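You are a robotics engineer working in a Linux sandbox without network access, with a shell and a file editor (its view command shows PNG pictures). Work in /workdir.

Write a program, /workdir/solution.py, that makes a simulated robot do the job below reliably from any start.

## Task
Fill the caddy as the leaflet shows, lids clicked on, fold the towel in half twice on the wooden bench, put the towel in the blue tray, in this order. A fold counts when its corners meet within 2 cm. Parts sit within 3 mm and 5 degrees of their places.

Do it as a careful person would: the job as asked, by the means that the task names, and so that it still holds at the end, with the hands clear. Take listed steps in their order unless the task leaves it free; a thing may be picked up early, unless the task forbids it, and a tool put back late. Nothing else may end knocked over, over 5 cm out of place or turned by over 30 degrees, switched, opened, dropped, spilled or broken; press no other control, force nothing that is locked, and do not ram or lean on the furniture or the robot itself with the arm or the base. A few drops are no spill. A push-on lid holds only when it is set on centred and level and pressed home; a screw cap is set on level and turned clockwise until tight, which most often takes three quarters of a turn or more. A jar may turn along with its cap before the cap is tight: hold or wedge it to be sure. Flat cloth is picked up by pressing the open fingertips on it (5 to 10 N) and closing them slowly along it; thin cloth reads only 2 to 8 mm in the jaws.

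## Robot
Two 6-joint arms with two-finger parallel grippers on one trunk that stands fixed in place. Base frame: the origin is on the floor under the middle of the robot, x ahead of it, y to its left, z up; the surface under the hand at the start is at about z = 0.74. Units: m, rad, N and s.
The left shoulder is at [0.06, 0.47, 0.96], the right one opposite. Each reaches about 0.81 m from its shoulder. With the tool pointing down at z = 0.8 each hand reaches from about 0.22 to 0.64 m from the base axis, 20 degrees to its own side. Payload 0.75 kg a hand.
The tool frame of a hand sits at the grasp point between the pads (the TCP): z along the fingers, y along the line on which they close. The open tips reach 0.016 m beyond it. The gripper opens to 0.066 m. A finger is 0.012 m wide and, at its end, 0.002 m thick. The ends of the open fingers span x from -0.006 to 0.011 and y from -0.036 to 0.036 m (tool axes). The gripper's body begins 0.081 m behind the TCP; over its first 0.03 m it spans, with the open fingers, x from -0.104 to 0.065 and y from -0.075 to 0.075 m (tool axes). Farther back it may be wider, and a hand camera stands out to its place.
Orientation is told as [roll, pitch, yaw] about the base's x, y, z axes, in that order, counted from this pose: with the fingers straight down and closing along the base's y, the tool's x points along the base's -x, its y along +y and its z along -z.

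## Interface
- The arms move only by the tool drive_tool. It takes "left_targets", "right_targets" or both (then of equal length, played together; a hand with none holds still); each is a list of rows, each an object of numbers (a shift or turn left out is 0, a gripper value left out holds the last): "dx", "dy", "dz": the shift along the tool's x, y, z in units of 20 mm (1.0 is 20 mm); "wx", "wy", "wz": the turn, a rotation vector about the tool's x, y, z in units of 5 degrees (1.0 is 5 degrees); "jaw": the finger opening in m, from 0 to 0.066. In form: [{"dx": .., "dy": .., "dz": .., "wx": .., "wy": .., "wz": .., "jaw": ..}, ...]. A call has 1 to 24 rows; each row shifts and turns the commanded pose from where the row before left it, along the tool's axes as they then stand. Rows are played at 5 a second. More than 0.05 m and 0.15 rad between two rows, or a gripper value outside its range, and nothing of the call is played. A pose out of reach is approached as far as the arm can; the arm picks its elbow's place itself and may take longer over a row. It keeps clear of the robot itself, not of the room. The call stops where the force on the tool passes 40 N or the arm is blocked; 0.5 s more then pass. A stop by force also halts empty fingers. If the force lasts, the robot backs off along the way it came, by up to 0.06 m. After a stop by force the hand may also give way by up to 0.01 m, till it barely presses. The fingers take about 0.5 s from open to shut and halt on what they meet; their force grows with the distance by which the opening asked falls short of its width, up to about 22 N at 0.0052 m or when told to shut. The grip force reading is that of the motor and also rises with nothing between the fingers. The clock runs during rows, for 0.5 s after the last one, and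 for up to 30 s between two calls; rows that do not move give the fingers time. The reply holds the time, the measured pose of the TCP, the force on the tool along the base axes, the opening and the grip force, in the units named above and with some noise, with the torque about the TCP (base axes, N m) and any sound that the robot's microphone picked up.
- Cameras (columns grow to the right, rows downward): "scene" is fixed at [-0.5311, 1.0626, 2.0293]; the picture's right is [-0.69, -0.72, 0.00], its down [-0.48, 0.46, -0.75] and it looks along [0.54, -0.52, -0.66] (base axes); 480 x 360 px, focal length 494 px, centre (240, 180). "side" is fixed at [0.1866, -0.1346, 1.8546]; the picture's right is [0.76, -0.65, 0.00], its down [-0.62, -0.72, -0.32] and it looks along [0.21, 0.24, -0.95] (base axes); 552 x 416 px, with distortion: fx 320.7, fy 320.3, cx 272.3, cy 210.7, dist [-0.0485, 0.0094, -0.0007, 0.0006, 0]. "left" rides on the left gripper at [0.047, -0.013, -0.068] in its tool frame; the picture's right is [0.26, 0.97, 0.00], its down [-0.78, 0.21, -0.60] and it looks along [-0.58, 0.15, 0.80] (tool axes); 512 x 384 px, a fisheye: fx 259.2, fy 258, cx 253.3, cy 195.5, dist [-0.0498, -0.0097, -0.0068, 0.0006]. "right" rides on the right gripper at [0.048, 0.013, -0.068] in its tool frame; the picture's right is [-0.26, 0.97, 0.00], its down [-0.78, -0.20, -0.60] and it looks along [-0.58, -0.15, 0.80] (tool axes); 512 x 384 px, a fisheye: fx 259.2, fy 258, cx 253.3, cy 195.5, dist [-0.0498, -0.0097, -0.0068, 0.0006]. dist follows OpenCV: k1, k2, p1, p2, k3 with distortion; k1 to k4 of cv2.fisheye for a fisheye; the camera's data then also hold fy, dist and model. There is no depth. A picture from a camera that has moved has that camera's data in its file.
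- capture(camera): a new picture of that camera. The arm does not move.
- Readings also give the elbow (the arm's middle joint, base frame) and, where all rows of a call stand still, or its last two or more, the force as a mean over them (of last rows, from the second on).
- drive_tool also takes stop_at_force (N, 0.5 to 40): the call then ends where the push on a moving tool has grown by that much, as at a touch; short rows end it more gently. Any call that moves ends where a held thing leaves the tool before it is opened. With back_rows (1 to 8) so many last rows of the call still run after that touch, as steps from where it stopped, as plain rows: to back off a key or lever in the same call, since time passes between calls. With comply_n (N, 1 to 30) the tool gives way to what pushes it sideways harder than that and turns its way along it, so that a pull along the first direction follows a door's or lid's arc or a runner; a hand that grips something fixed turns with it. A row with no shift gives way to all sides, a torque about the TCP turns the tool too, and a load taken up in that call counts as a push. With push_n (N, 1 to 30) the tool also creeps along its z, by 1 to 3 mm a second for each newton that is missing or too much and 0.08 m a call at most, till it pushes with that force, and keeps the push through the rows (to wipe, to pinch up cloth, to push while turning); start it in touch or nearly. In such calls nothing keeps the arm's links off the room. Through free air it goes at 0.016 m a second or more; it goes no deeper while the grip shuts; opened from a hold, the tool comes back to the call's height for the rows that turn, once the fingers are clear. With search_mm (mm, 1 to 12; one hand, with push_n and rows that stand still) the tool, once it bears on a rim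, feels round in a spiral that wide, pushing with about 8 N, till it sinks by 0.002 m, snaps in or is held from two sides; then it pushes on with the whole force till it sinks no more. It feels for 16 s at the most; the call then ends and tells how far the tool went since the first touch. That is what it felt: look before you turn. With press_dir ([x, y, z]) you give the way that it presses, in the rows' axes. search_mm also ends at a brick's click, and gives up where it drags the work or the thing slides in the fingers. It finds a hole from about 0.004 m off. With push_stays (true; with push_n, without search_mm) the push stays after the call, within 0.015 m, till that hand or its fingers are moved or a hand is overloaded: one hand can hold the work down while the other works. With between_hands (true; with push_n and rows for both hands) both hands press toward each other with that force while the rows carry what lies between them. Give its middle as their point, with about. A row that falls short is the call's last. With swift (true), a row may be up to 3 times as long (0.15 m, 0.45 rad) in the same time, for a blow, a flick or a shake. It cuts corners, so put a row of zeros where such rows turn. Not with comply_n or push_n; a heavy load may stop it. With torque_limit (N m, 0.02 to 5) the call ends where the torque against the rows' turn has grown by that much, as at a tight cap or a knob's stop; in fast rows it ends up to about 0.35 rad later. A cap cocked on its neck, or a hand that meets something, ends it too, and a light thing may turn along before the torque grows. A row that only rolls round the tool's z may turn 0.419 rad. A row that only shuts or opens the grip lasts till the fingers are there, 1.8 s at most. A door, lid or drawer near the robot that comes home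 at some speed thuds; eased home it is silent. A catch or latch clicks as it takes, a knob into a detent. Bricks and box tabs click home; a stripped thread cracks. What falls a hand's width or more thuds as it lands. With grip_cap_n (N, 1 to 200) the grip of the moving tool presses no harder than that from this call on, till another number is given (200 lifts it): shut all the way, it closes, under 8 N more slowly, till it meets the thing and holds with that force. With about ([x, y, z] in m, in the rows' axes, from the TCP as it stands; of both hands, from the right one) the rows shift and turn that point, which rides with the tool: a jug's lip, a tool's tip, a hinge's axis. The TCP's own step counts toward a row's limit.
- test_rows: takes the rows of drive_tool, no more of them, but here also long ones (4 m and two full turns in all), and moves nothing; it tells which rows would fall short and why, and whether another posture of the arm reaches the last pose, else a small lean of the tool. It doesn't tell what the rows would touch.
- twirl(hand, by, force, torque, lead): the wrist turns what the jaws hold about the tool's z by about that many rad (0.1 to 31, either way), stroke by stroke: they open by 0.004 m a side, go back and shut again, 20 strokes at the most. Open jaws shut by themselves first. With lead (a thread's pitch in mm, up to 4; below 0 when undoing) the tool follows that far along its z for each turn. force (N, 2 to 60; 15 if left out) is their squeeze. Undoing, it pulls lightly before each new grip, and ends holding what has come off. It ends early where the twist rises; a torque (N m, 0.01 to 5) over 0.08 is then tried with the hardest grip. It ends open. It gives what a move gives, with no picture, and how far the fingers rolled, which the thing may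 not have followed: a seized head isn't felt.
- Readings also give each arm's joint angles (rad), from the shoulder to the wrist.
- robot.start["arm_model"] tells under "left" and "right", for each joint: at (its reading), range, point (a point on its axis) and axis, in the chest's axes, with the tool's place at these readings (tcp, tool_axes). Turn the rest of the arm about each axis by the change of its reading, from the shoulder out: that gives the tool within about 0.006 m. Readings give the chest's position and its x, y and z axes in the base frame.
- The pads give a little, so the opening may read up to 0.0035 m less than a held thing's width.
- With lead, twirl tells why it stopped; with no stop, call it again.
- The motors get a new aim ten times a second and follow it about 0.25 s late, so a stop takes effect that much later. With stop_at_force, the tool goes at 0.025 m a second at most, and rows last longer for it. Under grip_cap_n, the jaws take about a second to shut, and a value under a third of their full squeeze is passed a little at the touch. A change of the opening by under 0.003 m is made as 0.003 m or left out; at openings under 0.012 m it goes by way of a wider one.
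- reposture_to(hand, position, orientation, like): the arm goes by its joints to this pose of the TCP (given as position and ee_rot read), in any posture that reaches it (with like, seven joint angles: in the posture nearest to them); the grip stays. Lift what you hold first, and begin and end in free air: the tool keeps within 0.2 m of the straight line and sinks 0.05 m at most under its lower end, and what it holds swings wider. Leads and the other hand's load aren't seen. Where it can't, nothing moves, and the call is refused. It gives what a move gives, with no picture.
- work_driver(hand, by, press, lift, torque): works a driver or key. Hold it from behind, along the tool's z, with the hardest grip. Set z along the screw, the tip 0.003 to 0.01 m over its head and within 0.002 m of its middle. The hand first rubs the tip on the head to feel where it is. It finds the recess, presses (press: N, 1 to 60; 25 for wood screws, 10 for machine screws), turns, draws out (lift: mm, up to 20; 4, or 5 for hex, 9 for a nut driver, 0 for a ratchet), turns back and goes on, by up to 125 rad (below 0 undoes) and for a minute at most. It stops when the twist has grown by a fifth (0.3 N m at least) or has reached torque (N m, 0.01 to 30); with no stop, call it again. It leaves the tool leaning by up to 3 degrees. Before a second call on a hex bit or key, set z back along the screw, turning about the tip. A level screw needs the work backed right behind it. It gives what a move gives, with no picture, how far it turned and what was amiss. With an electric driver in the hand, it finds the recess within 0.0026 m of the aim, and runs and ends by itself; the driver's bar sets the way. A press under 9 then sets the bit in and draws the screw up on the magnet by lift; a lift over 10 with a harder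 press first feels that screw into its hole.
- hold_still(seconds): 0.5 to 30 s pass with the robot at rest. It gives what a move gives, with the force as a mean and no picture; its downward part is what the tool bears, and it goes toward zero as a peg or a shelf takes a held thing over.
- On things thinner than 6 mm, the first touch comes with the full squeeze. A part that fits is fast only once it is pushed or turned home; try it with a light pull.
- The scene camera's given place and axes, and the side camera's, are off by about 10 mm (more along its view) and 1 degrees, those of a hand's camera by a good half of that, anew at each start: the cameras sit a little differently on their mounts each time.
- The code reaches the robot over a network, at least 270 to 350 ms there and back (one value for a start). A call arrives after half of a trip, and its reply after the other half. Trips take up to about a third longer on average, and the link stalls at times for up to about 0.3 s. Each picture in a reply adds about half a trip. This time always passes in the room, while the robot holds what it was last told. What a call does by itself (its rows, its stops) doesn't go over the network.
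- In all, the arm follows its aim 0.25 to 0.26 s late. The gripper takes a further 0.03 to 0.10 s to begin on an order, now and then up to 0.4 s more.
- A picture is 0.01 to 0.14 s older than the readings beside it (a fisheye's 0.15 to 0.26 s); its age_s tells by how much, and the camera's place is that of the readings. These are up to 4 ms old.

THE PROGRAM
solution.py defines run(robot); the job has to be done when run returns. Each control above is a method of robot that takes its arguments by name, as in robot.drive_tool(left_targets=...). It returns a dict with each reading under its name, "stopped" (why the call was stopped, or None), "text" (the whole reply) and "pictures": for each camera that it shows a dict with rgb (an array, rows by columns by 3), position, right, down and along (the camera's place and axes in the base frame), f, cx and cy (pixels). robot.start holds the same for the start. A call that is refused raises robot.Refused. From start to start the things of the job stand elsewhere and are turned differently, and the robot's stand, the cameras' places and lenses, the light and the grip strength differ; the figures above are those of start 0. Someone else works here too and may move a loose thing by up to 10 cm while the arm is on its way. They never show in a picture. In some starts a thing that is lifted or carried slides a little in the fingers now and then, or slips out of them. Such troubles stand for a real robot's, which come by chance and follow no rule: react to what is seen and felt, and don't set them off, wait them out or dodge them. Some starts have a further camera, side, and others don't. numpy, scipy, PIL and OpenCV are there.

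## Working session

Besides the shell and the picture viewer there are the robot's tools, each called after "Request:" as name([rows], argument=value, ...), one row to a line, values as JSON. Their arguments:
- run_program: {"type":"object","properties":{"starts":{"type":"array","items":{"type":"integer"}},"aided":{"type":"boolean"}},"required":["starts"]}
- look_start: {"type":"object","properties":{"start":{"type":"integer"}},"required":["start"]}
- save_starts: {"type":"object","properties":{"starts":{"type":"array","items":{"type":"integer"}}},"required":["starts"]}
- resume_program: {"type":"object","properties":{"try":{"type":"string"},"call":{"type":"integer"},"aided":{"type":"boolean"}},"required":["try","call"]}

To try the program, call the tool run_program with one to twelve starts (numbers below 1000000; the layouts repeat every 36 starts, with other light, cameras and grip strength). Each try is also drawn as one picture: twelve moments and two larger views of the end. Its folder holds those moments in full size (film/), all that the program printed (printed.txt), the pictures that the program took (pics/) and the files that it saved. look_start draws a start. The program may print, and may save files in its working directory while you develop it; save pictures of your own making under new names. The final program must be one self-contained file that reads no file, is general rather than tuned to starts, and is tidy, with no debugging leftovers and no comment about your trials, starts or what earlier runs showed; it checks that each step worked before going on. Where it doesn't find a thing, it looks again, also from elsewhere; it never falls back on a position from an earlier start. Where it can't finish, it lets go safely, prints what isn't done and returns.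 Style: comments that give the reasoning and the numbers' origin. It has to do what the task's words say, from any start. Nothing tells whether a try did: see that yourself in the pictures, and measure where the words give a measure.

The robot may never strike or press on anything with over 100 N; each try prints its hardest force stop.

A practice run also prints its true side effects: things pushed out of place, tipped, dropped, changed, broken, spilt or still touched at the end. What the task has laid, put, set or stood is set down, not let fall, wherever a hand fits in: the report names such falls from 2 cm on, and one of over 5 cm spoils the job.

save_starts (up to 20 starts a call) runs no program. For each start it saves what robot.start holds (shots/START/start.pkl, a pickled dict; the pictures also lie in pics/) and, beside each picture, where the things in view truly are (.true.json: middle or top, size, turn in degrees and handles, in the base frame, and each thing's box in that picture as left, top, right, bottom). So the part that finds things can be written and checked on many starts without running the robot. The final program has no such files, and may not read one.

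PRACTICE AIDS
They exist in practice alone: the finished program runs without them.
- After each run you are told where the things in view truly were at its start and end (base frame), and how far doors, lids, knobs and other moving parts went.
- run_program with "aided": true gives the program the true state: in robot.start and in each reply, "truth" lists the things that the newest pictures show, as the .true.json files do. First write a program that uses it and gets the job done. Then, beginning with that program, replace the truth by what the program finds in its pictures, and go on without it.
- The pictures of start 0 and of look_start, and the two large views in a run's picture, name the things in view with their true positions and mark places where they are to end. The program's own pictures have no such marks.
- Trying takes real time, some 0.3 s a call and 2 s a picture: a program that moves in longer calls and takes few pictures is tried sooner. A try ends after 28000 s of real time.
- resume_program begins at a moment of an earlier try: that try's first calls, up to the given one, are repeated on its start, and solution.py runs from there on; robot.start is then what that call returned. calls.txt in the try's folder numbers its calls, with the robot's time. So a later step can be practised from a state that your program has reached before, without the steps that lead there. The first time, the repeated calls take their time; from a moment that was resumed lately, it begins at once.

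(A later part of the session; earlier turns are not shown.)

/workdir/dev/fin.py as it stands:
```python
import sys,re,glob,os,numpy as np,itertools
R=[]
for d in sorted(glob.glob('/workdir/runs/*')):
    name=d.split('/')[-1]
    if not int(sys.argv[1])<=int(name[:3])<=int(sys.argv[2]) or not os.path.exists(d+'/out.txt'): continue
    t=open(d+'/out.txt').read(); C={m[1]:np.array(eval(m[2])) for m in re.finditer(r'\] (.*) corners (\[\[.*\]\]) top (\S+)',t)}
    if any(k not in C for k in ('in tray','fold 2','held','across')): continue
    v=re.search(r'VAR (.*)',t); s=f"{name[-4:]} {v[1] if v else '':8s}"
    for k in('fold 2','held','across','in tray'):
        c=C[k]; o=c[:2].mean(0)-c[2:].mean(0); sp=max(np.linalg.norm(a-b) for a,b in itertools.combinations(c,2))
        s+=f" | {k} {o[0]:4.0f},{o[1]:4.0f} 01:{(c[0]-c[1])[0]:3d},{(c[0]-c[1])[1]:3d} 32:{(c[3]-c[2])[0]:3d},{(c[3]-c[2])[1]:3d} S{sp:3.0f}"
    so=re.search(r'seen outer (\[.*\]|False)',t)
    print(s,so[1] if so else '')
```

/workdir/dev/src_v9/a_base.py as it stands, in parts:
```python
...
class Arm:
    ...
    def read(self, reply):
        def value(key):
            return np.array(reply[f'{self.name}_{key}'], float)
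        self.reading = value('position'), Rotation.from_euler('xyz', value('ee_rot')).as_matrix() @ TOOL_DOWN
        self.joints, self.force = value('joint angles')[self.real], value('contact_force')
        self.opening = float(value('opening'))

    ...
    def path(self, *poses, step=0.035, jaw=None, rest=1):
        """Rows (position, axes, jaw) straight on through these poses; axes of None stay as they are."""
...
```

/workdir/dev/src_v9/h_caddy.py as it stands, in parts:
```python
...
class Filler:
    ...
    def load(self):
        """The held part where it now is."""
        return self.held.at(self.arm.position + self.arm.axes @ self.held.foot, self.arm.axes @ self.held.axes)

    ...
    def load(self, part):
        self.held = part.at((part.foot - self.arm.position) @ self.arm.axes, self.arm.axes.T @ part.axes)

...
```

Request:
run_program(starts=[2132,2133,2134,2135,2136,2137,2138,2139,2140,2141,2142,2143], aided=true)

```text
start 2132: the program ran to its end; ended at 178 s after 83 calls; force stops 0; side effects: none; picture: runs/098_start2132/film.png
truly, at the start (base frame, m): topping caddy middle [0.323, 0.341, 0.755], turned -92.0 degrees; syrup bottle middle [0.457, 0.288, 0.799], turned -13.0 degrees; oil bottle middle [0.354, 0.463, 0.799], turned 172.0 degrees; sugar shaker middle [0.677, 0.442, 0.772], turned -91.0 degrees; cocoa shaker middle [0.67, 0.264, 0.772], turned -142.0 degrees; bottle lid middle [0.579, 0.365, 0.757], turned 149.0 degrees; bottle lid middle [0.54, 0.428, 0.757], turned -177.0 degrees; shaker lid middle [0.598, 0.258, 0.747], turned -77.0 degrees; shaker lid middle [0.526, 0.294, 0.747], turned -20.0 degrees; towel middle [0.442, -0.055, 0.741], its own corners [[0.281, -0.292, 0.741], [0.599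, -0.289, 0.741], [0.596, 0.173, 0.741], [0.279, 0.17, 0.743]], 100% lying open; wooden bench top [0.56, -0.05, 0.74], turned -90.0 degrees; blue tray top [0.415, -0.415, 0.745], turned -90.0 degrees; topping set leaflet middle [0.755, -0.025, 0.873], turned -90.0 degrees
truly, at the end (base frame, m): topping caddy middle [0.323, 0.341, 0.755], turned -92.0 degrees; syrup bottle middle [0.457, 0.288, 0.799], turned -13.0 degrees; oil bottle middle [0.354, 0.463, 0.799], turned 172.0 degrees; sugar shaker middle [0.677, 0.442, 0.772], turned -91.0 degrees; cocoa shaker middle [0.67, 0.264, 0.772], turned -142.0 degrees; bottle lid middle [0.579, 0.365, 0.757], turned 149.0 degrees; bottle lid middle [0.54, 0.428, 0.757], turned -177.0 degrees; shaker lid middle [0.598, 0.258, 0.747], turned -77.0 degrees; shaker lid middle [0.526, 0.294, 0.747], turned -20.0 degrees; towel middle [0.374, -0.442, 0.753], its own corners [[0.394, -0.328, 0.752], [0.39, -0.318, 0.751], [0.394, -0.314, 0.748], [0.399, -0.316, 0.746]], 23% lying open; wooden bench top [0.56, -0.05, 0.74], turned -90.0 degrees; blue tray top [0.415, -0.415, 0.745], turned -90.0 degrees; blue tray middle [0.415, -0.415, 0.755], turned -90.0 degrees

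start 2133: the program ran to its end; ended at 182 s after 83 calls; force stops 0; side effects: none; picture: runs/098_start2133/film.png
truly, at the start (base frame, m): topping caddy middle [0.35, 0.377, 0.755], turned -94.0 degrees; syrup bottle middle [0.649, 0.343, 0.799], turned -70.0 degrees; oil bottle middle [0.756, 0.324, 0.799], turned 28.0 degrees; sugar shaker middle [0.663, 0.493, 0.772], turned 134.0 degrees; cocoa shaker middle [0.56, 0.347, 0.772], turned -120.0 degrees; bottle lid middle [0.509, 0.447, 0.757], turned -65.0 degrees; bottle lid middle [0.38, 0.505, 0.757], turned 33.0 degrees; shaker lid middle [0.573, 0.502, 0.747], turned 99.0 degrees; shaker lid middle [0.669, 0.417, 0.747], turned 65.0 degrees; towel middle [0.412, 0.053, 0.741], its own corners [[0.262, -0.191, 0.741], [0.579, -0.173, 0.741], [0.556, 0.288, 0.741], [0.239, 0.27, 0.743]], 100% lying open; wooden bench top [0.56, 0.05, 0.74], turned -90.0 degrees; blue tray top [0.415, -0.315, 0.745], turned -90.0 degrees; blue tray middle [0.415, -0.315, 0.755], turned -90.0 degrees; topping set leaflet middle [0.74, 0.025, 0.873], turned -96.0 degrees
truly, at the end (base frame, m): topping caddy middle [0.35, 0.377, 0.755], turned -94.0 degrees; syrup bottle middle [0.649, 0.343, 0.799], turned -70.0 degrees; oil bottle middle [0.756, 0.324, 0.799], turned 28.0 degrees; sugar shaker middle [0.663, 0.493, 0.772], turned 134.0 degrees; cocoa shaker middle [0.56, 0.347, 0.772], turned -120.0 degrees; bottle lid middle [0.509, 0.447, 0.757], turned -65.0 degrees; bottle lid middle [0.38, 0.505, 0.757], turned 33.0 degrees; shaker lid middle [0.573, 0.502, 0.747], turned 99.0 degrees; shaker lid middle [0.669, 0.417, 0.747], turned 65.0 degrees; towel middle [0.383, -0.343, 0.754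], its own corners [[0.402, -0.22, 0.75], [0.395, -0.219, 0.749], [0.397, -0.218, 0.748], [0.398, -0.219, 0.746]], 23% lying open; wooden bench top [0.56, 0.05, 0.74], turned -90.0 degrees; blue tray top [0.415, -0.315, 0.745], turned -90.0 degrees; blue tray middle [0.415, -0.315, 0.755], turned -90.0 degrees

start 2134: the program ran to its end; ended at 158 s after 68 calls; force stops 0; side effects: none; picture: runs/098_start2134/film.png
truly, at the start (base frame, m): topping caddy middle [0.344, 0.381, 0.755], turned -89.0 degrees; syrup bottle middle [0.623, 0.553, 0.799], turned -117.0 degrees; oil bottle middle [0.527, 0.478, 0.799], turned -162.0 degrees; sugar shaker middle [0.756, 0.357, 0.772], turned -90.0 degrees; cocoa shaker middle [0.289, 0.494, 0.772], turned 179.0 degrees; bottle lid middle [0.462, 0.433, 0.757], turned 74.0 degrees; bottle lid middle [0.424, 0.561, 0.757], turned -68.0 degrees; shaker lid middle [0.623, 0.373, 0.747], turned -172.0 degrees; shaker lid middle [0.522, 0.362, 0.747], turned -49.0 degrees; towel middle [0.437, 0.049, 0.741], its own corners [[0.265, -0.18, 0.741], [0.582, -0.192, 0.741], [0.602, 0.269, 0.741], [0.286, 0.282, 0.743]], 100% lying open; wooden bench top [0.56, 0.05, 0.74], turned -90.0 degrees; blue tray top [0.415, -0.315, 0.745], turned -90.0 degrees; blue tray middle [0.415, -0.315, 0.755], turned -90.0 degrees
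truly, at the end (base frame, m): topping caddy middle [0.344, 0.381, 0.755], turned -89.0 degrees; syrup bottle middle [0.623, 0.553, 0.799], turned -117.0 degrees; oil bottle middle [0.527, 0.478, 0.799], turned -162.0 degrees; sugar shaker middle [0.756, 0.357, 0.772], turned -90.0 degrees; cocoa shaker middle [0.289, 0.494, 0.772], turned 179.0 degrees; bottle lid middle [0.462, 0.433, 0.757], turned 74.0 degrees; bottle lid middle [0.424, 0.561, 0.757], turned -68.0 degrees; shaker lid middle [0.623, 0.373, 0.747], turned -172.0 degrees; shaker lid middle [0.522, 0.362, 0.747], turned -49.0 degrees; towel middle [0.401, -0.341, 0.753], its own corners [[0.441, -0.228, 0.751], [0.44, -0.224, 0.749], [0.439, -0.217, 0.747], [0.442, -0.22, 0.746]], 23% lying open; wooden bench top [0.56, 0.05, 0.74], turned -90.0 degrees; blue tray top [0.415, -0.315, 0.745], turned -90.0 degrees; blue tray middle [0.415, -0.315, 0.755], turned -90.0 degrees

start 2135: the program ran to its end; ended at 180 s after 83 calls; force stops 0; side effects: none; picture: runs/098_start2135/film.png
truly, at the start (base frame, m): topping caddy middle [0.333, 0.395, 0.755], turned -107.0 degrees; syrup bottle middle [0.571, 0.603, 0.799], turned 38.0 degrees; oil bottle middle [0.457, 0.571, 0.799], turned 133.0 degrees; sugar shaker middle [0.753, 0.38, 0.772], turned -169.0 degrees; cocoa shaker middle [0.62, 0.339, 0.772], turned 77.0 degrees; bottle lid middle [0.458, 0.346, 0.757], turned 145.0 degrees; bottle lid middle [0.357, 0.581, 0.757], turned 43.0 degrees; shaker lid middle [0.52, 0.402, 0.747], turned -9.0 degrees; shaker lid middle [0.547, 0.507, 0.747], turned -1.0 degrees; towel middle [0.422, 0.062, 0.741], its own corners [[0.271, -0.181, 0.741], [0.587, -0.165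, 0.741], [0.567, 0.296, 0.741], [0.251, 0.281, 0.743]], 100% lying open; wooden bench top [0.56, 0.05, 0.74], turned -90.0 degrees; blue tray top [0.415, -0.315, 0.745], turned -90.0 degrees; blue tray middle [0.415, -0.315, 0.755], turned -90.0 degrees
truly, at the end (base frame, m): topping caddy middle [0.333, 0.395, 0.755], turned -107.0 degrees; syrup bottle middle [0.571, 0.603, 0.799], turned 38.0 degrees; oil bottle middle [0.457, 0.571, 0.799], turned 133.0 degrees; sugar shaker middle [0.753, 0.38, 0.772], turned -169.0 degrees; cocoa shaker middle [0.62, 0.339, 0.772], turned 77.0 degrees; bottle lid middle [0.458, 0.346, 0.757], turned 145.0 degrees; bottle lid middle [0.357, 0.581, 0.757], turned 43.0 degrees; shaker lid middle [0.52, 0.402, 0.747], turned -9.0 degrees; shaker lid middle [0.547, 0.507, 0.747], turned -1.0 degrees; towel middle [0.388, -0.345, 0.756], its own corners [[0.411, -0.226, 0.749], [0.408, -0.359, 0.748], [0.406, -0.22, 0.747], [0.413, -0.224, 0.746]], 22% lying open; wooden bench top [0.56, 0.05, 0.74], turned -90.0 degrees; blue tray top [0.415, -0.315, 0.745], turned -90.0 degrees; blue tray middle [0.415, -0.315, 0.755], turned -90.0 degrees

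start 2136: the program ran to its end; ended at 150 s after 68 calls; force stops 0; side effects: none; picture: runs/098_start2136/film.png
truly, at the start (base frame, m): topping caddy middle [0.329, 0.365, 0.755], turned -96.0 degrees; syrup bottle middle [0.432, 0.571, 0.799], turned 118.0 degrees; oil bottle middle [0.586, 0.399, 0.799], turned -176.0 degrees; sugar shaker middle [0.578, 0.47, 0.772], turned 112.0 degrees; cocoa shaker middle [0.659, 0.399, 0.772], turned 175.0 degrees; bottle lid middle [0.553, 0.531, 0.757], turned 92.0 degrees; bottle lid middle [0.645, 0.511, 0.757], turned 141.0 degrees; shaker lid middle [0.475, 0.349, 0.747], turned 81.0 degrees; shaker lid middle [0.453, 0.484, 0.747], turned 155.0 degrees; towel middle [0.46, 0.046, 0.741], its own corners [[0.288, -0.182, 0.741], [0.605, -0.195, 0.741], [0.625, 0.266, 0.741], [0.309, 0.279, 0.743]], 100% lying open; wooden bench top [0.56, 0.05, 0.74], turned -90.0 degrees; blue tray top [0.415, -0.315, 0.745], turned -90.0 degrees; blue tray middle [0.415, -0.315, 0.755], turned -90.0 degrees
truly, at the end (base frame, m): topping caddy middle [0.329, 0.365, 0.755], turned -96.0 degrees; syrup bottle middle [0.432, 0.571, 0.799], turned 118.0 degrees; oil bottle middle [0.586, 0.399, 0.799], turned -176.0 degrees; sugar shaker middle [0.578, 0.47, 0.772], turned 112.0 degrees; cocoa shaker middle [0.659, 0.399, 0.772], turned 175.0 degrees; bottle lid middle [0.553, 0.531, 0.757], turned 92.0 degrees; bottle lid middle [0.645, 0.511, 0.757], turned 141.0 degrees; shaker lid middle [0.475, 0.349, 0.747], turned 81.0 degrees; shaker lid middle [0.453, 0.484, 0.747], turned 155.0 degrees; towel middle [0.395, -0.344, 0.754], its own corners [[0.431, -0.224, 0.751], [0.428, -0.223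, 0.75], [0.437, -0.228, 0.748], [0.441, -0.233, 0.746]], 22% lying open; wooden bench top [0.56, 0.05, 0.74], turned -90.0 degrees; blue tray top [0.415, -0.315, 0.745], turned -90.0 degrees; blue tray middle [0.415, -0.315, 0.755], turned -90.0 degrees

start 2137: the program ran to its end; ended at 151 s after 68 calls; force stops 0; side effects: none; picture: runs/098_start2137/film.png
truly, at the start (base frame, m): topping caddy middle [0.33, 0.331, 0.755], turned -93.0 degrees; syrup bottle middle [0.556, 0.423, 0.799], turned 130.0 degrees; oil bottle middle [0.536, 0.333, 0.799], turned -5.0 degrees; sugar shaker middle [0.644, 0.312, 0.772], turned 138.0 degrees; cocoa shaker middle [0.443, 0.445, 0.772], turned 108.0 degrees; bottle lid middle [0.592, 0.504, 0.757], turned 90.0 degrees; bottle lid middle [0.525, 0.276, 0.757], turned -73.0 degrees; shaker lid middle [0.416, 0.518, 0.747], turned 128.0 degrees; shaker lid middle [0.75, 0.415, 0.747], turned -46.0 degrees; towel middle [0.452, 0.004, 0.741], its own corners [[0.286, -0.229, 0.741], [0.604, -0.233, 0.741], [0.611, 0.229, 0.741], [0.294, 0.232, 0.743]], 100% lying open; wooden bench top [0.56, 0.0, 0.74], turned -90.0 degrees; blue tray top [0.415, -0.365, 0.745], turned -90.0 degrees; blue tray middle [0.415, -0.365, 0.755], turned -90.0 degrees; topping set leaflet middle [0.775, 0.047, 0.873], turned -90.0 degrees
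truly, at the end (base frame, m): topping caddy middle [0.33, 0.331, 0.755], turned -93.0 degrees; syrup bottle middle [0.556, 0.423, 0.799], turned 130.0 degrees; oil bottle middle [0.536, 0.333, 0.799], turned -5.0 degrees; sugar shaker middle [0.644, 0.312, 0.772], turned 138.0 degrees; cocoa shaker middle [0.443, 0.445, 0.772], turned 108.0 degrees; bottle lid middle [0.592, 0.504, 0.757], turned 90.0 degrees; bottle lid middle [0.525, 0.276, 0.757], turned -73.0 degrees; shaker lid middle [0.416, 0.518, 0.747], turned 128.0 degrees; shaker lid middle [0.75, 0.415, 0.747], turned -46.0 degrees; towel middle [0.393, -0.391, 0.753], its own corners [[0.422, -0.273, 0.754], [0.423, -0.272, 0.752], [0.422, -0.267, 0.749], [0.429, -0.27, 0.746]], 23% lying open; wooden bench top [0.56, 0.0, 0.74], turned -90.0 degrees; blue tray top [0.415, -0.365, 0.745], turned -90.0 degrees; blue tray middle [0.415, -0.365, 0.755], turned -90.0 degrees

start 2138: the program ran to its end; ended at 160 s after 68 calls; force stops 0; side effects: none; picture: runs/098_start2138/film.png
truly, at the start (base frame, m): topping caddy middle [0.382, 0.345, 0.755], turned -90.0 degrees; syrup bottle middle [0.469, 0.53, 0.799], turned 178.0 degrees; oil bottle middle [0.76, 0.368, 0.799], turned -123.0 degrees; sugar shaker middle [0.554, 0.474, 0.772], turned 30.0 degrees; cocoa shaker middle [0.592, 0.276, 0.772], turned 137.0 degrees; bottle lid middle [0.621, 0.542, 0.757], turned 48.0 degrees; bottle lid middle [0.678, 0.386, 0.757], turned -85.0 degrees; shaker lid middle [0.578, 0.36, 0.747], turned -102.0 degrees; shaker lid middle [0.503, 0.364, 0.747], turned 42.0 degrees; towel middle [0.519, -0.004, 0.741], its own corners [[0.362, -0.243, 0.741], [0.679, -0.235, 0.741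], [0.67, 0.226, 0.741], [0.353, 0.218, 0.743]], 100% lying open; wooden bench top [0.61, 0.0, 0.74], turned -90.0 degrees; blue tray top [0.465, -0.365, 0.745], turned -90.0 degrees; blue tray middle [0.465, -0.365, 0.755], turned -90.0 degrees
truly, at the end (base frame, m): topping caddy middle [0.382, 0.345, 0.755], turned -90.0 degrees; syrup bottle middle [0.469, 0.53, 0.799], turned 178.0 degrees; oil bottle middle [0.76, 0.368, 0.799], turned -123.0 degrees; sugar shaker middle [0.554, 0.474, 0.772], turned 30.0 degrees; cocoa shaker middle [0.592, 0.276, 0.772], turned 137.0 degrees; bottle lid middle [0.621, 0.542, 0.757], turned 48.0 degrees; bottle lid middle [0.678, 0.386, 0.757], turned -85.0 degrees; shaker lid middle [0.578, 0.36, 0.747], turned -102.0 degrees; shaker lid middle [0.503, 0.364, 0.747], turned 42.0 degrees; towel middle [0.457, -0.394, 0.753], its own corners [[0.507, -0.282, 0.75], [0.499, -0.274, 0.75], [0.505, -0.28, 0.747], [0.509, -0.285, 0.746]], 22% lying open; wooden bench top [0.61, 0.0, 0.74], turned -90.0 degrees; blue tray top [0.465, -0.365, 0.745], turned -90.0 degrees; blue tray middle [0.465, -0.365, 0.755], turned -90.0 degrees

start 2139: the program ran to its end; ended at 149 s after 69 calls; force stops 0; side effects: none; picture: runs/098_start2139/film.png
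truly, at the start (base frame, m): topping caddy middle [0.325, 0.448, 0.755], turned -98.0 degrees; syrup bottle middle [0.672, 0.39, 0.799], turned -124.0 degrees; oil bottle middle [0.606, 0.315, 0.799], turned 103.0 degrees; sugar shaker middle [0.412, 0.591, 0.772], turned -36.0 degrees; cocoa shaker middle [0.658, 0.51, 0.772], turned -104.0 degrees; bottle lid middle [0.438, 0.326, 0.757], turned 146.0 degrees; bottle lid middle [0.448, 0.445, 0.757], turned -27.0 degrees; shaker lid middle [0.521, 0.328, 0.747], turned 93.0 degrees; shaker lid middle [0.573, 0.466, 0.747], turned 134.0 degrees; towel middle [0.452, 0.054, 0.741], its own corners [[0.286, -0.179, 0.741], [0.604, -0.183, 0.741], [0.611, 0.279, 0.741], [0.294, 0.282, 0.743]], 100% lying open; wooden bench top [0.56, 0.05, 0.74], turned -90.0 degrees; blue tray top [0.415, -0.315, 0.745], turned -90.0 degrees
truly, at the end (base frame, m): topping caddy middle [0.325, 0.448, 0.755], turned -98.0 degrees; syrup bottle middle [0.672, 0.39, 0.799], turned -124.0 degrees; oil bottle middle [0.606, 0.315, 0.799], turned 103.0 degrees; sugar shaker middle [0.412, 0.591, 0.772], turned -36.0 degrees; cocoa shaker middle [0.658, 0.51, 0.772], turned -104.0 degrees; bottle lid middle [0.438, 0.326, 0.757], turned 146.0 degrees; bottle lid middle [0.448, 0.445, 0.757], turned -27.0 degrees; shaker lid middle [0.521, 0.328, 0.747], turned 93.0 degrees; shaker lid middle [0.573, 0.466, 0.747], turned 134.0 degrees; towel middle [0.401, -0.348, 0.753], its own corners [[0.441, -0.232, 0.751], [0.445, -0.234, 0.75], [0.442, -0.238, 0.748], [0.447, -0.243, 0.746]], 21% lying open; wooden bench top [0.56, 0.05, 0.74], turned -90.0 degrees; blue tray top [0.415, -0.315, 0.745], turned -90.0 degrees; blue tray middle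 [0.415, -0.315, 0.755], turned -90.0 degrees

start 2140: the program ran to its end; ended at 160 s after 68 calls; force stops 0; side effects: none; picture: runs/098_start2140/film.png
truly, at the start (base frame, m): topping caddy middle [0.395, 0.37, 0.755], turned -77.0 degrees; syrup bottle middle [0.595, 0.538, 0.799], turned 3.0 degrees; oil bottle middle [0.717, 0.369, 0.799], turned 130.0 degrees; sugar shaker middle [0.703, 0.517, 0.772], turned -125.0 degrees; cocoa shaker middle [0.546, 0.349, 0.772], turned 0.0 degrees; bottle lid middle [0.618, 0.34, 0.757], turned -84.0 degrees; bottle lid middle [0.348, 0.501, 0.757], turned 111.0 degrees; shaker lid middle [0.699, 0.28, 0.747], turned -5.0 degrees; shaker lid middle [0.636, 0.431, 0.747], turned 26.0 degrees; towel middle [0.483, 0.011, 0.741], its own corners [[0.318, -0.223, 0.741], [0.635, -0.225, 0.741], [0.641, 0.236, 0.741], [0.324, 0.239, 0.743]], 100% lying open; wooden bench top [0.61, 0.0, 0.74], turned -90.0 degrees; blue tray top [0.465, -0.365, 0.745], turned -90.0 degrees; blue tray middle [0.465, -0.365, 0.755], turned -90.0 degrees
truly, at the end (base frame, m): topping caddy middle [0.395, 0.37, 0.755], turned -77.0 degrees; syrup bottle middle [0.595, 0.538, 0.799], turned 3.0 degrees; oil bottle middle [0.717, 0.369, 0.799], turned 130.0 degrees; sugar shaker middle [0.703, 0.517, 0.772], turned -125.0 degrees; cocoa shaker middle [0.546, 0.349, 0.772], turned 0.0 degrees; bottle lid middle [0.618, 0.34, 0.757], turned -84.0 degrees; bottle lid middle [0.348, 0.501, 0.757], turned 111.0 degrees; shaker lid middle [0.699, 0.28, 0.747], turned -5.0 degrees; shaker lid middle [0.636, 0.431, 0.747], turned 26.0 degrees; towel middle [0.445, -0.39, 0.755], its own corners [[0.476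, -0.274, 0.751], [0.478, -0.273, 0.75], [0.472, -0.267, 0.748], [0.478, -0.271, 0.746]], 22% lying open; wooden bench top [0.61, 0.0, 0.74], turned -90.0 degrees; blue tray top [0.465, -0.365, 0.745], turned -90.0 degrees; blue tray middle [0.465, -0.365, 0.755], turned -90.0 degrees

start 2141: the program ran to its end; ended at 161 s after 69 calls; force stops 0; side effects: none; picture: runs/098_start2141/film.png
truly, at the start (base frame, m): topping caddy middle [0.373, 0.384, 0.755], turned -82.0 degrees; syrup bottle middle [0.605, 0.284, 0.799], turned -15.0 degrees; oil bottle middle [0.589, 0.557, 0.799], turned -166.0 degrees; sugar shaker middle [0.513, 0.429, 0.772], turned -67.0 degrees; cocoa shaker middle [0.497, 0.338, 0.772], turned -167.0 degrees; bottle lid middle [0.439, 0.496, 0.757], turned -174.0 degrees; bottle lid middle [0.701, 0.42, 0.757], turned 179.0 degrees; shaker lid middle [0.627, 0.463, 0.747], turned -107.0 degrees; shaker lid middle [0.684, 0.34, 0.747], turned 74.0 degrees; towel middle [0.518, -0.002, 0.741], its own corners [[0.361, -0.241, 0.741], [0.678, -0.233, 0.741], [0.669, 0.228, 0.741], [0.352, 0.221, 0.743]], 100% lying open; wooden bench top [0.61, 0.0, 0.74], turned -90.0 degrees; blue tray top [0.465, -0.365, 0.745], turned -90.0 degrees
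truly, at the end (base frame, m): topping caddy middle [0.373, 0.384, 0.755], turned -82.0 degrees; syrup bottle middle [0.605, 0.284, 0.799], turned -15.0 degrees; oil bottle middle [0.589, 0.557, 0.799], turned -166.0 degrees; sugar shaker middle [0.513, 0.429, 0.772], turned -67.0 degrees; cocoa shaker middle [0.497, 0.338, 0.772], turned -167.0 degrees; bottle lid middle [0.439, 0.496, 0.757], turned -174.0 degrees; bottle lid middle [0.701, 0.42, 0.757], turned 179.0 degrees; shaker lid middle [0.627, 0.463, 0.747], turned -107.0 degrees; shaker lid middle [0.684, 0.34, 0.747], turned 74.0 degrees; towel middle [0.44, -0.391, 0.754], its own corners [[0.472, -0.268, 0.751], [0.472, -0.269, 0.749], [0.478, -0.275, 0.748], [0.484, -0.28, 0.746]], 22% lying open; wooden bench top [0.61, 0.0, 0.74], turned -90.0 degrees; blue tray top [0.465, -0.365, 0.745], turned -90.0 degrees; blue tray middle [0.465, -0.365, 0.755], turned -90.0 degrees

start 2142: the program ran to its end; ended at 186 s after 83 calls; force stops 0; side effects: none; picture: runs/098_start2142/film.png
truly, at the start (base frame, m): topping caddy middle [0.435, 0.334, 0.755], turned -86.0 degrees; syrup bottle middle [0.592, 0.48, 0.799], turned 63.0 degrees; oil bottle middle [0.637, 0.365, 0.799], turned -122.0 degrees; sugar shaker middle [0.791, 0.429, 0.772], turned -93.0 degrees; cocoa shaker middle [0.504, 0.49, 0.772], turned 132.0 degrees; bottle lid middle [0.651, 0.255, 0.757], turned 74.0 degrees; bottle lid middle [0.749, 0.311, 0.757], turned -79.0 degrees; shaker lid middle [0.563, 0.359, 0.747], turned -31.0 degrees; shaker lid middle [0.359, 0.503, 0.747], turned -33.0 degrees; towel middle [0.47, 0.021, 0.741], its own corners [[0.309, -0.215, 0.741], [0.626, -0.213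, 0.741], [0.625, 0.249, 0.741], [0.308, 0.246, 0.743]], 100% lying open; wooden bench top [0.61, 0.0, 0.74], turned -90.0 degrees; blue tray top [0.465, -0.365, 0.745], turned -90.0 degrees
truly, at the end (base frame, m): topping caddy middle [0.435, 0.334, 0.755], turned -86.0 degrees; syrup bottle middle [0.592, 0.48, 0.799], turned 63.0 degrees; oil bottle middle [0.637, 0.365, 0.799], turned -122.0 degrees; sugar shaker middle [0.791, 0.429, 0.772], turned -93.0 degrees; cocoa shaker middle [0.504, 0.49, 0.772], turned 132.0 degrees; bottle lid middle [0.651, 0.255, 0.757], turned 74.0 degrees; bottle lid middle [0.749, 0.311, 0.757], turned -79.0 degrees; shaker lid middle [0.563, 0.359, 0.747], turned -31.0 degrees; shaker lid middle [0.359, 0.503, 0.747], turned -33.0 degrees; towel middle [0.425, -0.393, 0.754], its own corners [[0.451, -0.279, 0.751], [0.44, -0.268, 0.749], [0.444, -0.264, 0.747], [0.447, -0.266, 0.746]], 22% lying open; wooden bench top [0.61, 0.0, 0.74], turned -90.0 degrees; blue tray top [0.465, -0.365, 0.745], turned -90.0 degrees; blue tray middle [0.465, -0.365, 0.755], turned -90.0 degrees

start 2143: the program ran to its end; ended at 157 s after 69 calls; force stops 0; side effects: none; picture: runs/098_start2143/film.png
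truly, at the start (base frame, m): topping caddy middle [0.329, 0.375, 0.755], turned -96.0 degrees; syrup bottle middle [0.61, 0.355, 0.799], turned 179.0 degrees; oil bottle middle [0.757, 0.495, 0.799], turned -17.0 degrees; sugar shaker middle [0.678, 0.307, 0.772], turned 10.0 degrees; cocoa shaker middle [0.486, 0.393, 0.772], turned 5.0 degrees; bottle lid middle [0.662, 0.441, 0.757], turned 15.0 degrees; bottle lid middle [0.595, 0.447, 0.757], turned 157.0 degrees; shaker lid middle [0.3, 0.545, 0.747], turned 77.0 degrees; shaker lid middle [0.515, 0.494, 0.747], turned -96.0 degrees; towel middle [0.492, 0.062, 0.741], its own corners [[0.35, -0.186, 0.741], [0.666, -0.159, 0.741], [0.629, 0.301, 0.741], [0.313, 0.274, 0.743]], 100% lying open; wooden bench top [0.56, 0.05, 0.74], turned -90.0 degrees; blue tray top [0.415, -0.315, 0.745], turned -90.0 degrees; blue tray middle [0.415, -0.315, 0.755], turned -90.0 degrees; topping set leaflet middle [0.773, 0.016, 0.873], turned -84.0 degrees
truly, at the end (base frame, m): topping caddy middle [0.329, 0.375, 0.755], turned -96.0 degrees; syrup bottle middle [0.61, 0.355, 0.799], turned 179.0 degrees; oil bottle middle [0.757, 0.495, 0.799], turned -17.0 degrees; sugar shaker middle [0.678, 0.307, 0.772], turned 10.0 degrees; cocoa shaker middle [0.486, 0.393, 0.772], turned 5.0 degrees; bottle lid middle [0.662, 0.441, 0.757], turned 15.0 degrees; bottle lid middle [0.595, 0.447, 0.757], turned 157.0 degrees; shaker lid middle [0.3, 0.545, 0.747], turned 77.0 degrees; shaker lid middle [0.515, 0.494, 0.747], turned -96.0 degrees; towel middle [0.388, -0.341, 0.753], its own corners [[0.41, -0.222, 0.751], [0.405, -0.22, 0.751], [0.404, -0.216, 0.749], [0.408, -0.216, 0.746]], 22% lying open; wooden bench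 top [0.56, 0.05, 0.74], turned -90.0 degrees; blue tray top [0.415, -0.315, 0.745], turned -90.0 degrees; blue tray middle [0.415, -0.315, 0.755], turned -90.0 degrees
```

```bash
cd /workdir && cp dev/build_v9.py solution.py; python dev/tr.py 98 99; python dev/fin.py 98 99 | cut -c1-190; grep -h "^STOP\|^in tray" runs/09[89]*/out.txt | tr '\n' ';'
```

```text
2136 d0 [-2.  1.] d1 [-1. -2.] d3 [5. 1.] yaw  -90 dx   48 c2  123  196 ->   31  229 tilt 30 n1 jaw 3.2 top 37 ty -220 14 0.078
2139 d0 [-3.  4.] d1 [0. 4.] d3 [4. 2.] yaw  -90 dx   17 c2  126  191 ->   41  221 tilt 30 n1 jaw 4.1 top 38 ty -221 24 0.048
2141 d0 [-5.  1.] d1 [-3.  0.] d3 [3. 2.] yaw  -90 dx   48 c2  116  204 ->   28  228 tilt 30 n1 jaw 2.7 top 33 ty -214 24 0.078
2143 d0 [ 2. -2.] d1 [ 0. -4.] d3 [3. 7.] yaw  -90 dx   18 c2  120  203 ->    0  247 tilt 30 n1 jaw 6.1 top 32 ty -215 24 0.048
2134 d0 [ 2. -9.] d1 [ 1. -8.] d3 [4. 3.] yaw  -90 dx   16 c2  124  199 ->   36  235 tilt 30 n1 jaw 5.3 top 31 ty -218 14 0.048
2140 d0 [ 3. -2.] d1 [2. 1.] d3 [6. 4.] yaw  -90 dx   65 c2  135  195 ->   14  238 tilt 30 n1 jaw 3.9 top 35 ty -223 14 0.078
2137 d0 [-2. -1.] d1 [-3.  5.] d3 [6. 8.] yaw  -90 dx   47 c2  126  203 ->   15  236 tilt 30 n1 jaw 2.9 top 35 ty -215 24 0.078
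2142 d0 [ 2. -5.] d1 [-4. -4.] d3 [4. 5.] yaw  -90 dx   53 c2  127  198 ->  -10  243 tilt 30 n2 jaw 1.4 top 29 ty -209 14 0.048
2133 d0 [ 2. -1.] d1 [-4.  3.] d3 [3. 2.] yaw  -90 dx   56 c2  131  195 ->   -5  245 tilt 30 n2 jaw 1.9 top 33 ty -231 24 0.078
2132 d0 [  0. -10.] d1 [-6. -4.] d3 [4. 4.] yaw  -90 dx   51 c2  130  202 ->   -7  247 tilt 30 n2 jaw 1.6 top 31 ty -209 14 0.078
2138 d0 [ 4. -6.] d1 [-2.  2.] d3 [5. 1.] yaw  -90 dx   63 c2  134  187 ->   49  223 tilt 30 n1 jaw 4.0 top 42 ty -225 14 0.048
2132 14 0.078 | fold 2    0,   2 01: -2, -3 32:  0, -6 S  8 | held    0,   2 01: -2, -4 32:  0, -6 S  8 | across   -5,  -7 01:  4,-10 32:  4, -2 S 14 | in tray   -4,  -8 01:  4,-10 32:  5, -
2133 24 0.078 | fold 2    5,  -0 01:  2,  7 32: -2, -4 S  9 | held    4,  -1 01:  1,  4 32: -2, -4 S  7 | across    1,  -1 01:  7,  0 32:  1, -2 S  7 | in tray    1,  -1 01:  7, -1 32:  1, -
2134 14 0.048 | fold 2    0,   4 01:  0, -5 32: -1, -6 S 10 | held    0,   3 01:  0, -4 32: -1, -6 S  9 | across    0,  -7 01:  1, -5 32:  3, -3 S 12 | in tray    0,  -8 01:  1, -4 32:  3, -
2135 24 0.048 | fold 2  -28, -60 01: 61,125 32:  2, -9 S140 | held  -31, -60 01: 65,122 32:  1, -9 S140 | across    0, -70 01:  3,133 32:  7, -4 S139 | in tray    0, -70 01:  3,133 32:  7, -
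2136 14 0.078 | fold 2   -6,   8 01:  3, -2 32:  0, -7 S 14 | held   -5,   8 01:  4, -3 32:  0, -6 S 14 | across   -9,   6 01:  3,  0 32:  5, -5 S 16 | in tray  -10,   7 01:  3, -1 32:  4, -
2137 24 0.078 | fold 2    3,   0 01:  0,  9 32:  2, -8 S 12 | held    2,  -2 01: -1,  6 32:  2, -8 S 11 | across   -3,  -4 01:  0,  0 32:  8,  0 S 15 | in tray   -3,  -4 01: -1, -1 32:  7, -
2138 14 0.048 | fold 2   -2,   7 01:  1,  0 32: -1, -6 S 11 | held   -2,   7 01:  2,  0 32: -1, -6 S 11 | across   -4,   4 01:  8, -8 32:  4, -5 S 15 | in tray   -4,   4 01:  8, -8 32:  4, -
2139 24 0.048 | fold 2    3,   4 01: -1,  2 32: -1, -7 S 11 | held    2,   4 01: -1,  2 32:  0, -7 S 10 | across   -1,   8 01: -4,  2 32:  4, -5 S 13 | in tray   -2,   8 01: -4,  2 32:  5, -
2140 14 0.078 | fold 2    4,  -1 01: -1,  5 32:  0, -9 S 10 | held    4,  -3 01: -3,  2 32:  0, -8 S 10 | across    3,  -6 01: -2, -1 32:  6, -4 S 10 | in tray    2,  -4 01: -2, -1 32:  6, -
2141 24 0.078 | fold 2   -4,  10 01:  2,  0 32:  3, -6 S 15 | held   -4,  10 01:  2,  0 32:  3, -7 S 15 | across   -9,   9 01:  0,  1 32:  6, -5 S 18 | in tray   -9,   9 01:  0,  1 32:  6, -
2142 14 0.048 | fold 2    2,  -2 01:  5, -9 32:  0, -7 S 12 | held    2,  -2 01:  5, -9 32:  0, -6 S 11 | across   -0,  -8 01: 11,-10 32:  4, -1 S 16 | in tray    0,  -8 01: 11,-11 32:  3, -
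2143 24 0.048 | fold 2    4,   4 01:  3, -4 32:  1, -7 S 10 | held    2,   1 01:  2, -5 32:  1, -7 S  8 | across    2,  -6 01:  4, -3 32:  4,  0 S 10 | in tray    2,  -5 01:  5, -2 32:  4,  
in tray 0.7177173913043478 0.0;in tray 0.7663043478260869 0.003971631205673759;in tray 0.7597826086956522 0.00042918454935622315;in tray 0.7440217391304348 0.0;in tray 0.7306521739130435 0.0;in tray 0.7440217391304348 0.0016070124178232286;in tray 0.7139130434782609 0.0;in tray 0.682608695652174 0.004777070063694267;in tray 0.766195652173913 0.0;in tray 0.6815217391304348 0.0;in tray 0.772391304347826 0.0046439628482972135;in tray 0.7478260869565218 0.0;
```

```bash
cd /workdir && for s in 2135 2086 2099 2105 2134; do echo == $s; grep -E "fold 1|drawn|p4|p5|p7|seen|pinched" $(ls -d runs/*start$s)/out.txt | sed -e 's/ top .* d01/ d01/' | cut -c1-130; done; cat > dev/strip.py <<'E'
import sys,pickle,glob,numpy as np,cv2
rows=[]
for s in sys.argv[2:]:
    L=pickle.load(open(sorted(glob.glob(f'/workdir/runs/*start{s}'))[-1]+'/log.pkl','rb'))
    P=[p for p in L['pics'] if p['cam']=='left' and p['tag'] in sys.argv[1].split(',')][-4:]
    ims=[cv2.putText(cv2.resize(p['rgb'][:,:,::-1].copy(),(400,300)),f"{s} {p['tag']}",(5,15),0,0.5,(0,255,255),1) for p in P]
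    rows.append(np.hstack(ims+[np.zeros((300,400,3),np.uint8)]*(4-len(ims))))
cv2.imwrite('/workdir/view/strip.png',np.vstack(rows))
E
python dev/strip.py static,p4,p5,laid 2135 2086 2099 2134
```

```text
== 2135
pinched [0.002, 0.0026]
[26] fold 1 corners [[490, -173, 742], [503, -165, 741], [496, 296, 742], [496, 288, 741]] d01 15 d23 8 d03 461 d12 461 
[32] drawn corners [[419, -276, 746], [446, -256, 746], [503, 100, 742], [503, 92, 741]] d01 33 d23 8 d03 377 d12 360 
seen static [-5.  3.] bearing 0.0
[40] p4 corners [[518, 15, 741], [524, 8, 744], [502, 100, 742], [503, 91, 741]] d01 9 d23 9 d03 77 d12 94 
seen (array([20.,  5.]), array([-10., -28.])) [ 0. 10.]
[42] p5 corners [[516, 55, 743], [497, 48, 747], [501, 101, 742], [502, 92, 741]] d01 20 d23 9 d03 39 d12 53 
seen (array([ 16., -11.]), array([ -3., -38.])) [ 3. 35.]
[55] p4 corners [[554, 70, 741], [458, -40, 743], [501, 100, 742], [502, 92, 741]] d01 146 d23 8 d03 56 d12 146 
seen (array([43., 52.]), array([-2., 21.])) [ 0. -8.]
[57] p5 corners [[526, 88, 741], [451, -30, 743], [501, 101, 742], [502, 92, 741]] d01 139 d23 9 d03 24 d12 140 
seen (array([35., 54.]), array([-2.,  5.])) [  2. -11.]
[60] p7 corners [[502, 99, 743], [442, -26, 743], [500, 101, 742], [502, 92, 741]] d01 138 d23 9 d03 7 d12 139 
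seen outer [ 1. -4.] True
pinched [0.0038]
== 2086
pinched [0.0021, 0.0019]
[26] fold 1 corners [[487, -250, 742], [507, -243, 741], [507, 218, 742], [506, 211, 741]] d01 21 d23 7 d03 461 d12 461 
[32] drawn corners [[406, -360, 747], [416, -348, 746], [507, 37, 742], [505, 30, 741]] d01 15 d23 7 d03 402 d12 395 
seen static [9. 5.] bearing 0.0
[40] p4 corners [[554, 0, 741], [524, -60, 746], [507, 37, 742], [505, 30, 741]] d01 67 d23 7 d03 57 d12 98 
seen (array([26., 26.]), array([-3., 14.])) [ 0. -5.]
[42] p5 corners [[533, 26, 741], [509, -45, 748], [506, 37, 743], [504, 30, 741]] d01 75 d23 7 d03 29 d12 82 
seen (array([23., 32.]), array([1., 8.])) [ -1. -13.]
[45] p7 corners [[500, 46, 743], [488, -30, 746], [505, 38, 743], [504, 30, 741]] d01 77 d23 8 d03 16 d12 70 
seen outer [-3.  5.] True
pinched [0.0008]
pinched [0.0014]
== 2099
pinched [0.0023, 0.0]
pinched [0.0023, 0.002]
[54] fold 1 corners [[449, -173, 742], [494, -153, 741], [454, 306, 741], [457, 289, 741]] d01 49 d23 17 d03 462 d12 460 
[60] drawn corners [[391, -322, 746], [400, -261, 746], [457, 104, 741], [458, 86, 741]] d01 61 d23 18 d03 413 d12 369 
seen static [-6.  9.] bearing -0.5
[68] p4 corners [[486, 31, 741], [488, -8, 744], [455, 103, 741], [457, 85, 741]] d01 39 d23 18 d03 61 d12 115 
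seen (array([-8., 24.]), array([-25., -14.])) [0. 5.]
[70] p5 corners [[470, 89, 741], [466, 17, 746], [455, 103, 741], [456, 85, 741]] d01 72 d23 18 d03 14 d12 86 
seen False [0. 5.]
[83] p4 corners [[496, 63, 741], [453, -31, 763], [455, 103, 741], [456, 85, 741]] d01 105 d23 18 d03 45 d12 135 
seen (array([16., 43.]), array([-14.,  10.])) [ 0. -3.]
[85] p5 corners [[469, 93, 742], [437, -4, 763], [455, 103, 741], [456, 85, 741]] d01 104 d23 18 d03 15 d12 110 
seen False [ 0. -3.]
[98] p4 corners [[497, 65, 741], [480, 5, 753], [455, 103, 741], [456, 85, 741]] d01 63 d23 18 d03 45 d12 101 
seen (array([ 3., 25.]), array([-12.,  11.])) [ 0. -4.]
[100] p5 corners [[472, 90, 741], [462, 21, 755], [455, 103, 741], [456, 85, 741]] d01 71 d23 18 d03 16 d12 83 
seen (array([ 2., 29.]), array([-11.,   3.])) [10. -0.]
[103] p7 corners [[455, 107, 742], [460, 33, 750], [455, 103, 741], [456, 85, 741]] d01 74 d23 18 d03 22 d12 70 
seen outer [-2. -3.] True
pinched [0.0043]
== 2105
pinched [0.0021, 0.0019]
[27] fold 1 corners [[498, -242, 742], [519, -234, 741], [512, 227, 742], [511, 220, 741]] d01 22 d23 7 d03 462 d12 461 
[33] drawn corners [[414, -355, 746], [429, -348, 746], [507, 41, 742], [506, 34, 741]] d01 16 d23 7 d03 399 d12 396 
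seen static [5. 5.] bearing -2.6
[41] p4 corners [[545, 0, 744], [547, -1, 743], [506, 41, 742], [506, 34, 741]] d01 2 d23 7 d03 51 d12 58 
seen (array([ 7., -2.]), array([-10.,  11.])) [ 0. -4.]
[43] p5 corners [[517, 30, 749], [519, 29, 747], [506, 41, 742], [505, 34, 741]] d01 3 d23 7 d03 14 d12 18 
seen False [ 0. -4.]
[56] p4 corners [[557, 8, 741], [552, -18, 741], [506, 41, 742], [505, 34, 741]] d01 26 d23 7 d03 58 d12 74 
seen (array([11., 10.]), array([ 2., 19.])) [ 0. -7.]
[58] p5 corners [[529, 34, 741], [529, 8, 741], [506, 41, 742], [505, 34, 741]] d01 26 d23 7 d03 24 d12 40 
seen (array([ 9., 10.]), array([-1., 11.])) [  1. -15.]
[61] p7 corners [[499, 51, 743], [502, 26, 745], [505, 42, 742], [505, 34, 741]] d01 25 d23 8 d03 18 d12 16 
seen outer [-2.  3.] True
pinched [0.0]
pinched [0.0019]
== 2134
pinched [0.0024, 0.0024]
[26] fold 1 corners [[489, -190, 742], [502, -184, 741], [500, 277, 742], [499, 271, 741]] d01 14 d23 6 d03 461 d12 461 
[32] drawn corners [[436, -285, 746], [451, -296, 746], [506, 92, 742], [505, 86, 741]] d01 18 d23 6 d03 377 d12 391 
seen static [-1.  3.] bearing -0.5
[40] p4 corners [[559, 31, 742], [559, 36, 741], [505, 92, 742], [504, 85, 741]] d01 5 d23 7 d03 77 d12 77 
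seen (array([-1.,  1.]), array([ 1., -3.])) [0. 1.]
[42] p5 corners [[531, 63, 742], [530, 69, 741], [505, 92, 742], [504, 85, 741]] d01 6 d23 7 d03 34 d12 33 
seen (array([0., 1.]), array([-2., -4.])) [1. 5.]
[45] p7 corners [[505, 90, 746], [505, 95, 744], [505, 92, 742], [504, 86, 741]] d01 5 d23 6 d03 6 d12 3 
seen outer [-0. -3.] True
pinched [0.0053]
```

View /workdir/view/strip.png

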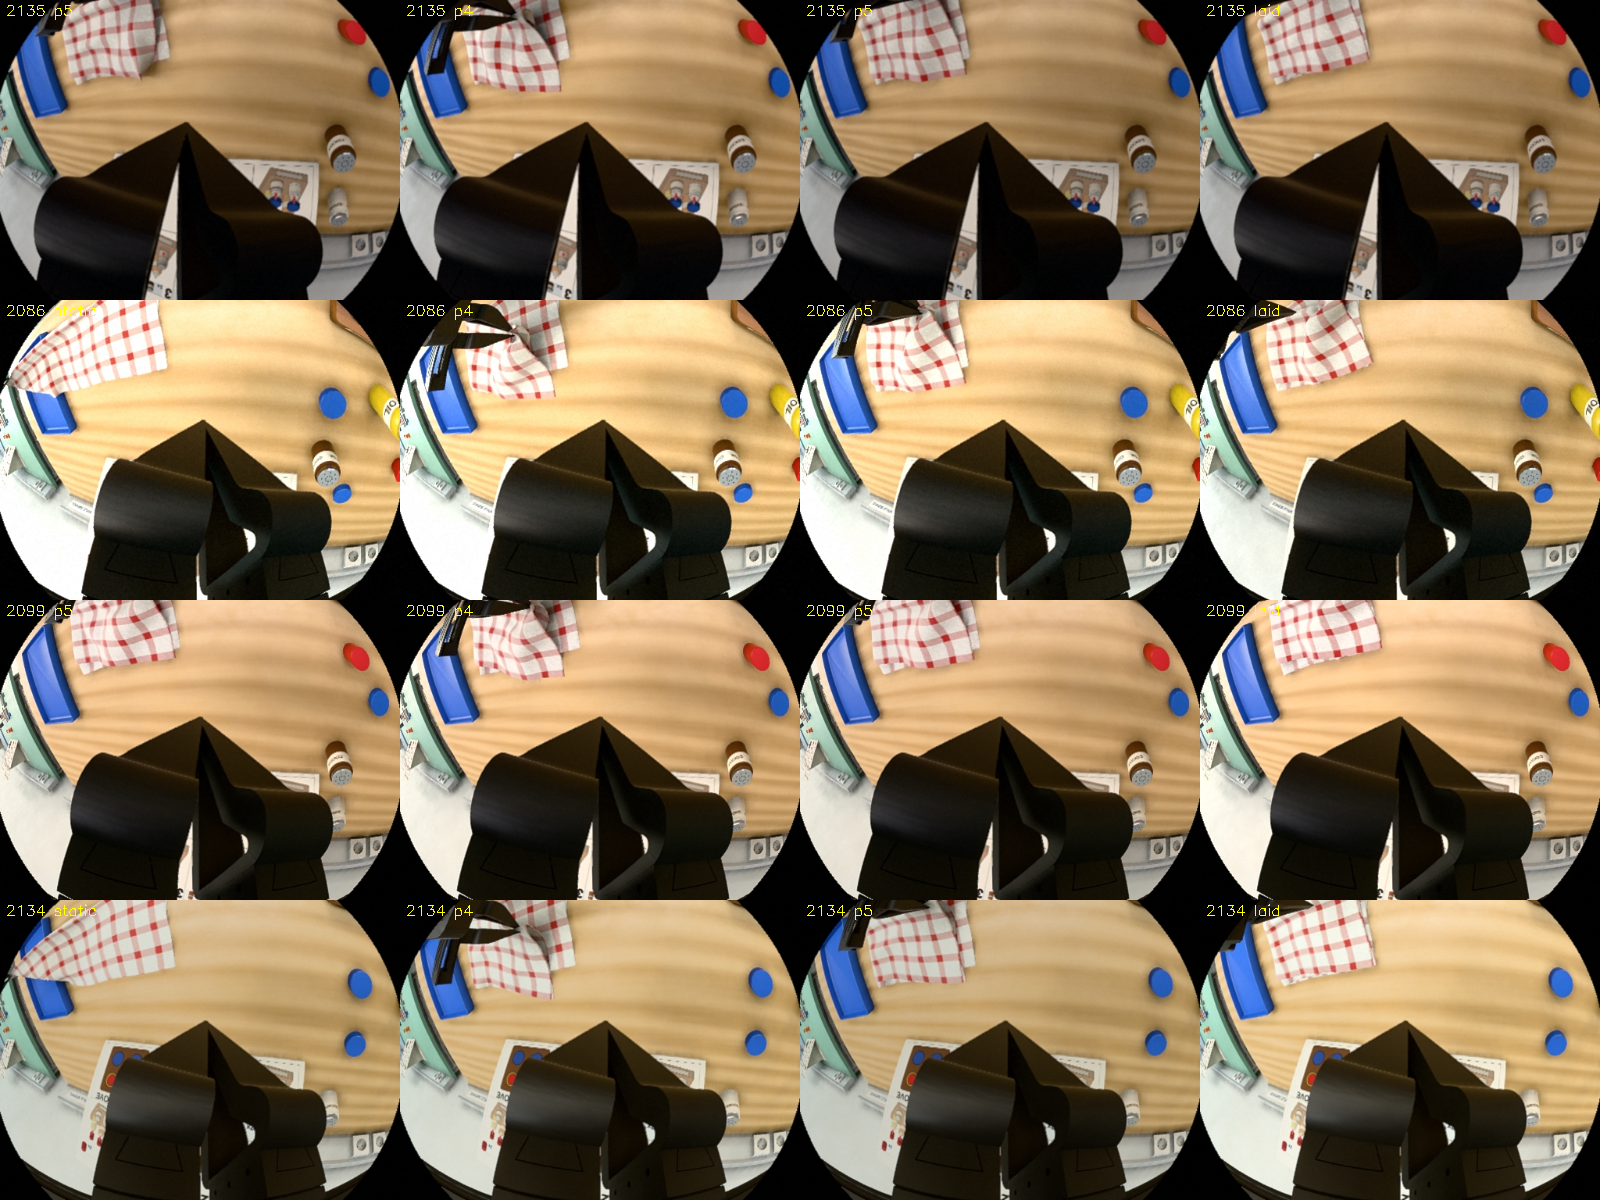

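```bash
cd /workdir && cat > dev/redo.py <<'E'
import sys,re,glob,os,numpy as np,itertools
n=0; D=[]
for d in sorted(glob.glob('/workdir/runs/*')):
    name=d.split('/')[-1]
    if not int(sys.argv[1])<=int(name[:3])<=int(sys.argv[2]) or not os.path.exists(d+'/out.txt'): continue
    t=open(d+'/out.txt').read(); A=[(m[1],np.array(eval(m[2]))) for m in re.finditer(r'\] (.*) corners (\[\[.*\]\]) top (\S+)',t)]
    C=dict(A)
    if 'p7' not in C or 'drawn' not in C or 'p5' not in C: continue
    n+=1; sp=lambda c:max(np.linalg.norm(a-b) for a,b in itertools.combinations(c,2))
    p5=[c for k,c in A if k=='p5']; seen=re.findall(r'^seen (False|\(array\(.*?\), array\((.*?)\)\))',t,re.M)
    f=C['fold 1']; dr=C['drawn']
    if len(p5)>1 or sp(C['p7'])>19:
        print(name[-4:],'f1',(f[1]-f[0])[:2],'drawn',(dr[1]-dr[0])[:2],dr[0]-dr[3],'|',' '.join(f"{(c[0]-c[3])[:2]}{(c[1]-c[0])[:2]}" for c in p5),'| S',round(sp(C['p7'])),[re.sub(r'[ .]','',s[1]) or 'no' for s in seen][:4])
    else: D.append(np.r_[(f[1]-f[0])[:2],(dr[1]-dr[0])[:2],dr[0]-dr[3]])
print(n,np.mean(D,0).round(),np.std(D,0).round())
E
python dev/redo.py 78 99
```

```text
2009 f1 [17  9] drawn [ 7 11] [ -63 -362    5] | [ 59 -21][-1 -4] | S 38 ['[4,-21]', '[-0,-9]']
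2080 f1 [-8  6] drawn [1 1] [ -74 -404    5] | [ 16 -17][-12  14] | S 25 ['[-8,8]', '[-6,2]']
2082 f1 [49  5] drawn [17 61] [-117 -416    5] | [-1 -2][14  5] | S 41 ['[-9,7]', '[-10,7]']
2086 f1 [20  7] drawn [10 12] [ -99 -390    6] | [29 -4][-24 -71] | S 77 ['[-3,14]', '[1,8]']
2099 f1 [45 20] drawn [ 9 61] [ -67 -408    5] | [14  4][ -4 -72] [13  8][-32 -97] [16  5][-10 -69] | S 75 ['[-25,-14]', 'no', '[-14,10]', 'no']
2105 f1 [21  8] drawn [15  7] [ -92 -389    5] | [12 -4][ 2 -1] [24  0][  0 -26] | S 25 ['[-10,11]', 'no', '[2,19]', '[-1,11]']
2135 f1 [13  8] drawn [27 20] [ -84 -368    5] | [ 14 -37][-19  -7] [24 -4][ -75 -118] | S 140 ['[-10,-28]', '[-3,-38]', '[-2,21]', '[-2,5]']
96 [  14.    6.    9.    7.  -95. -364.    5.] [ 3.  1.  5.  5. 18. 15.  0.]
```

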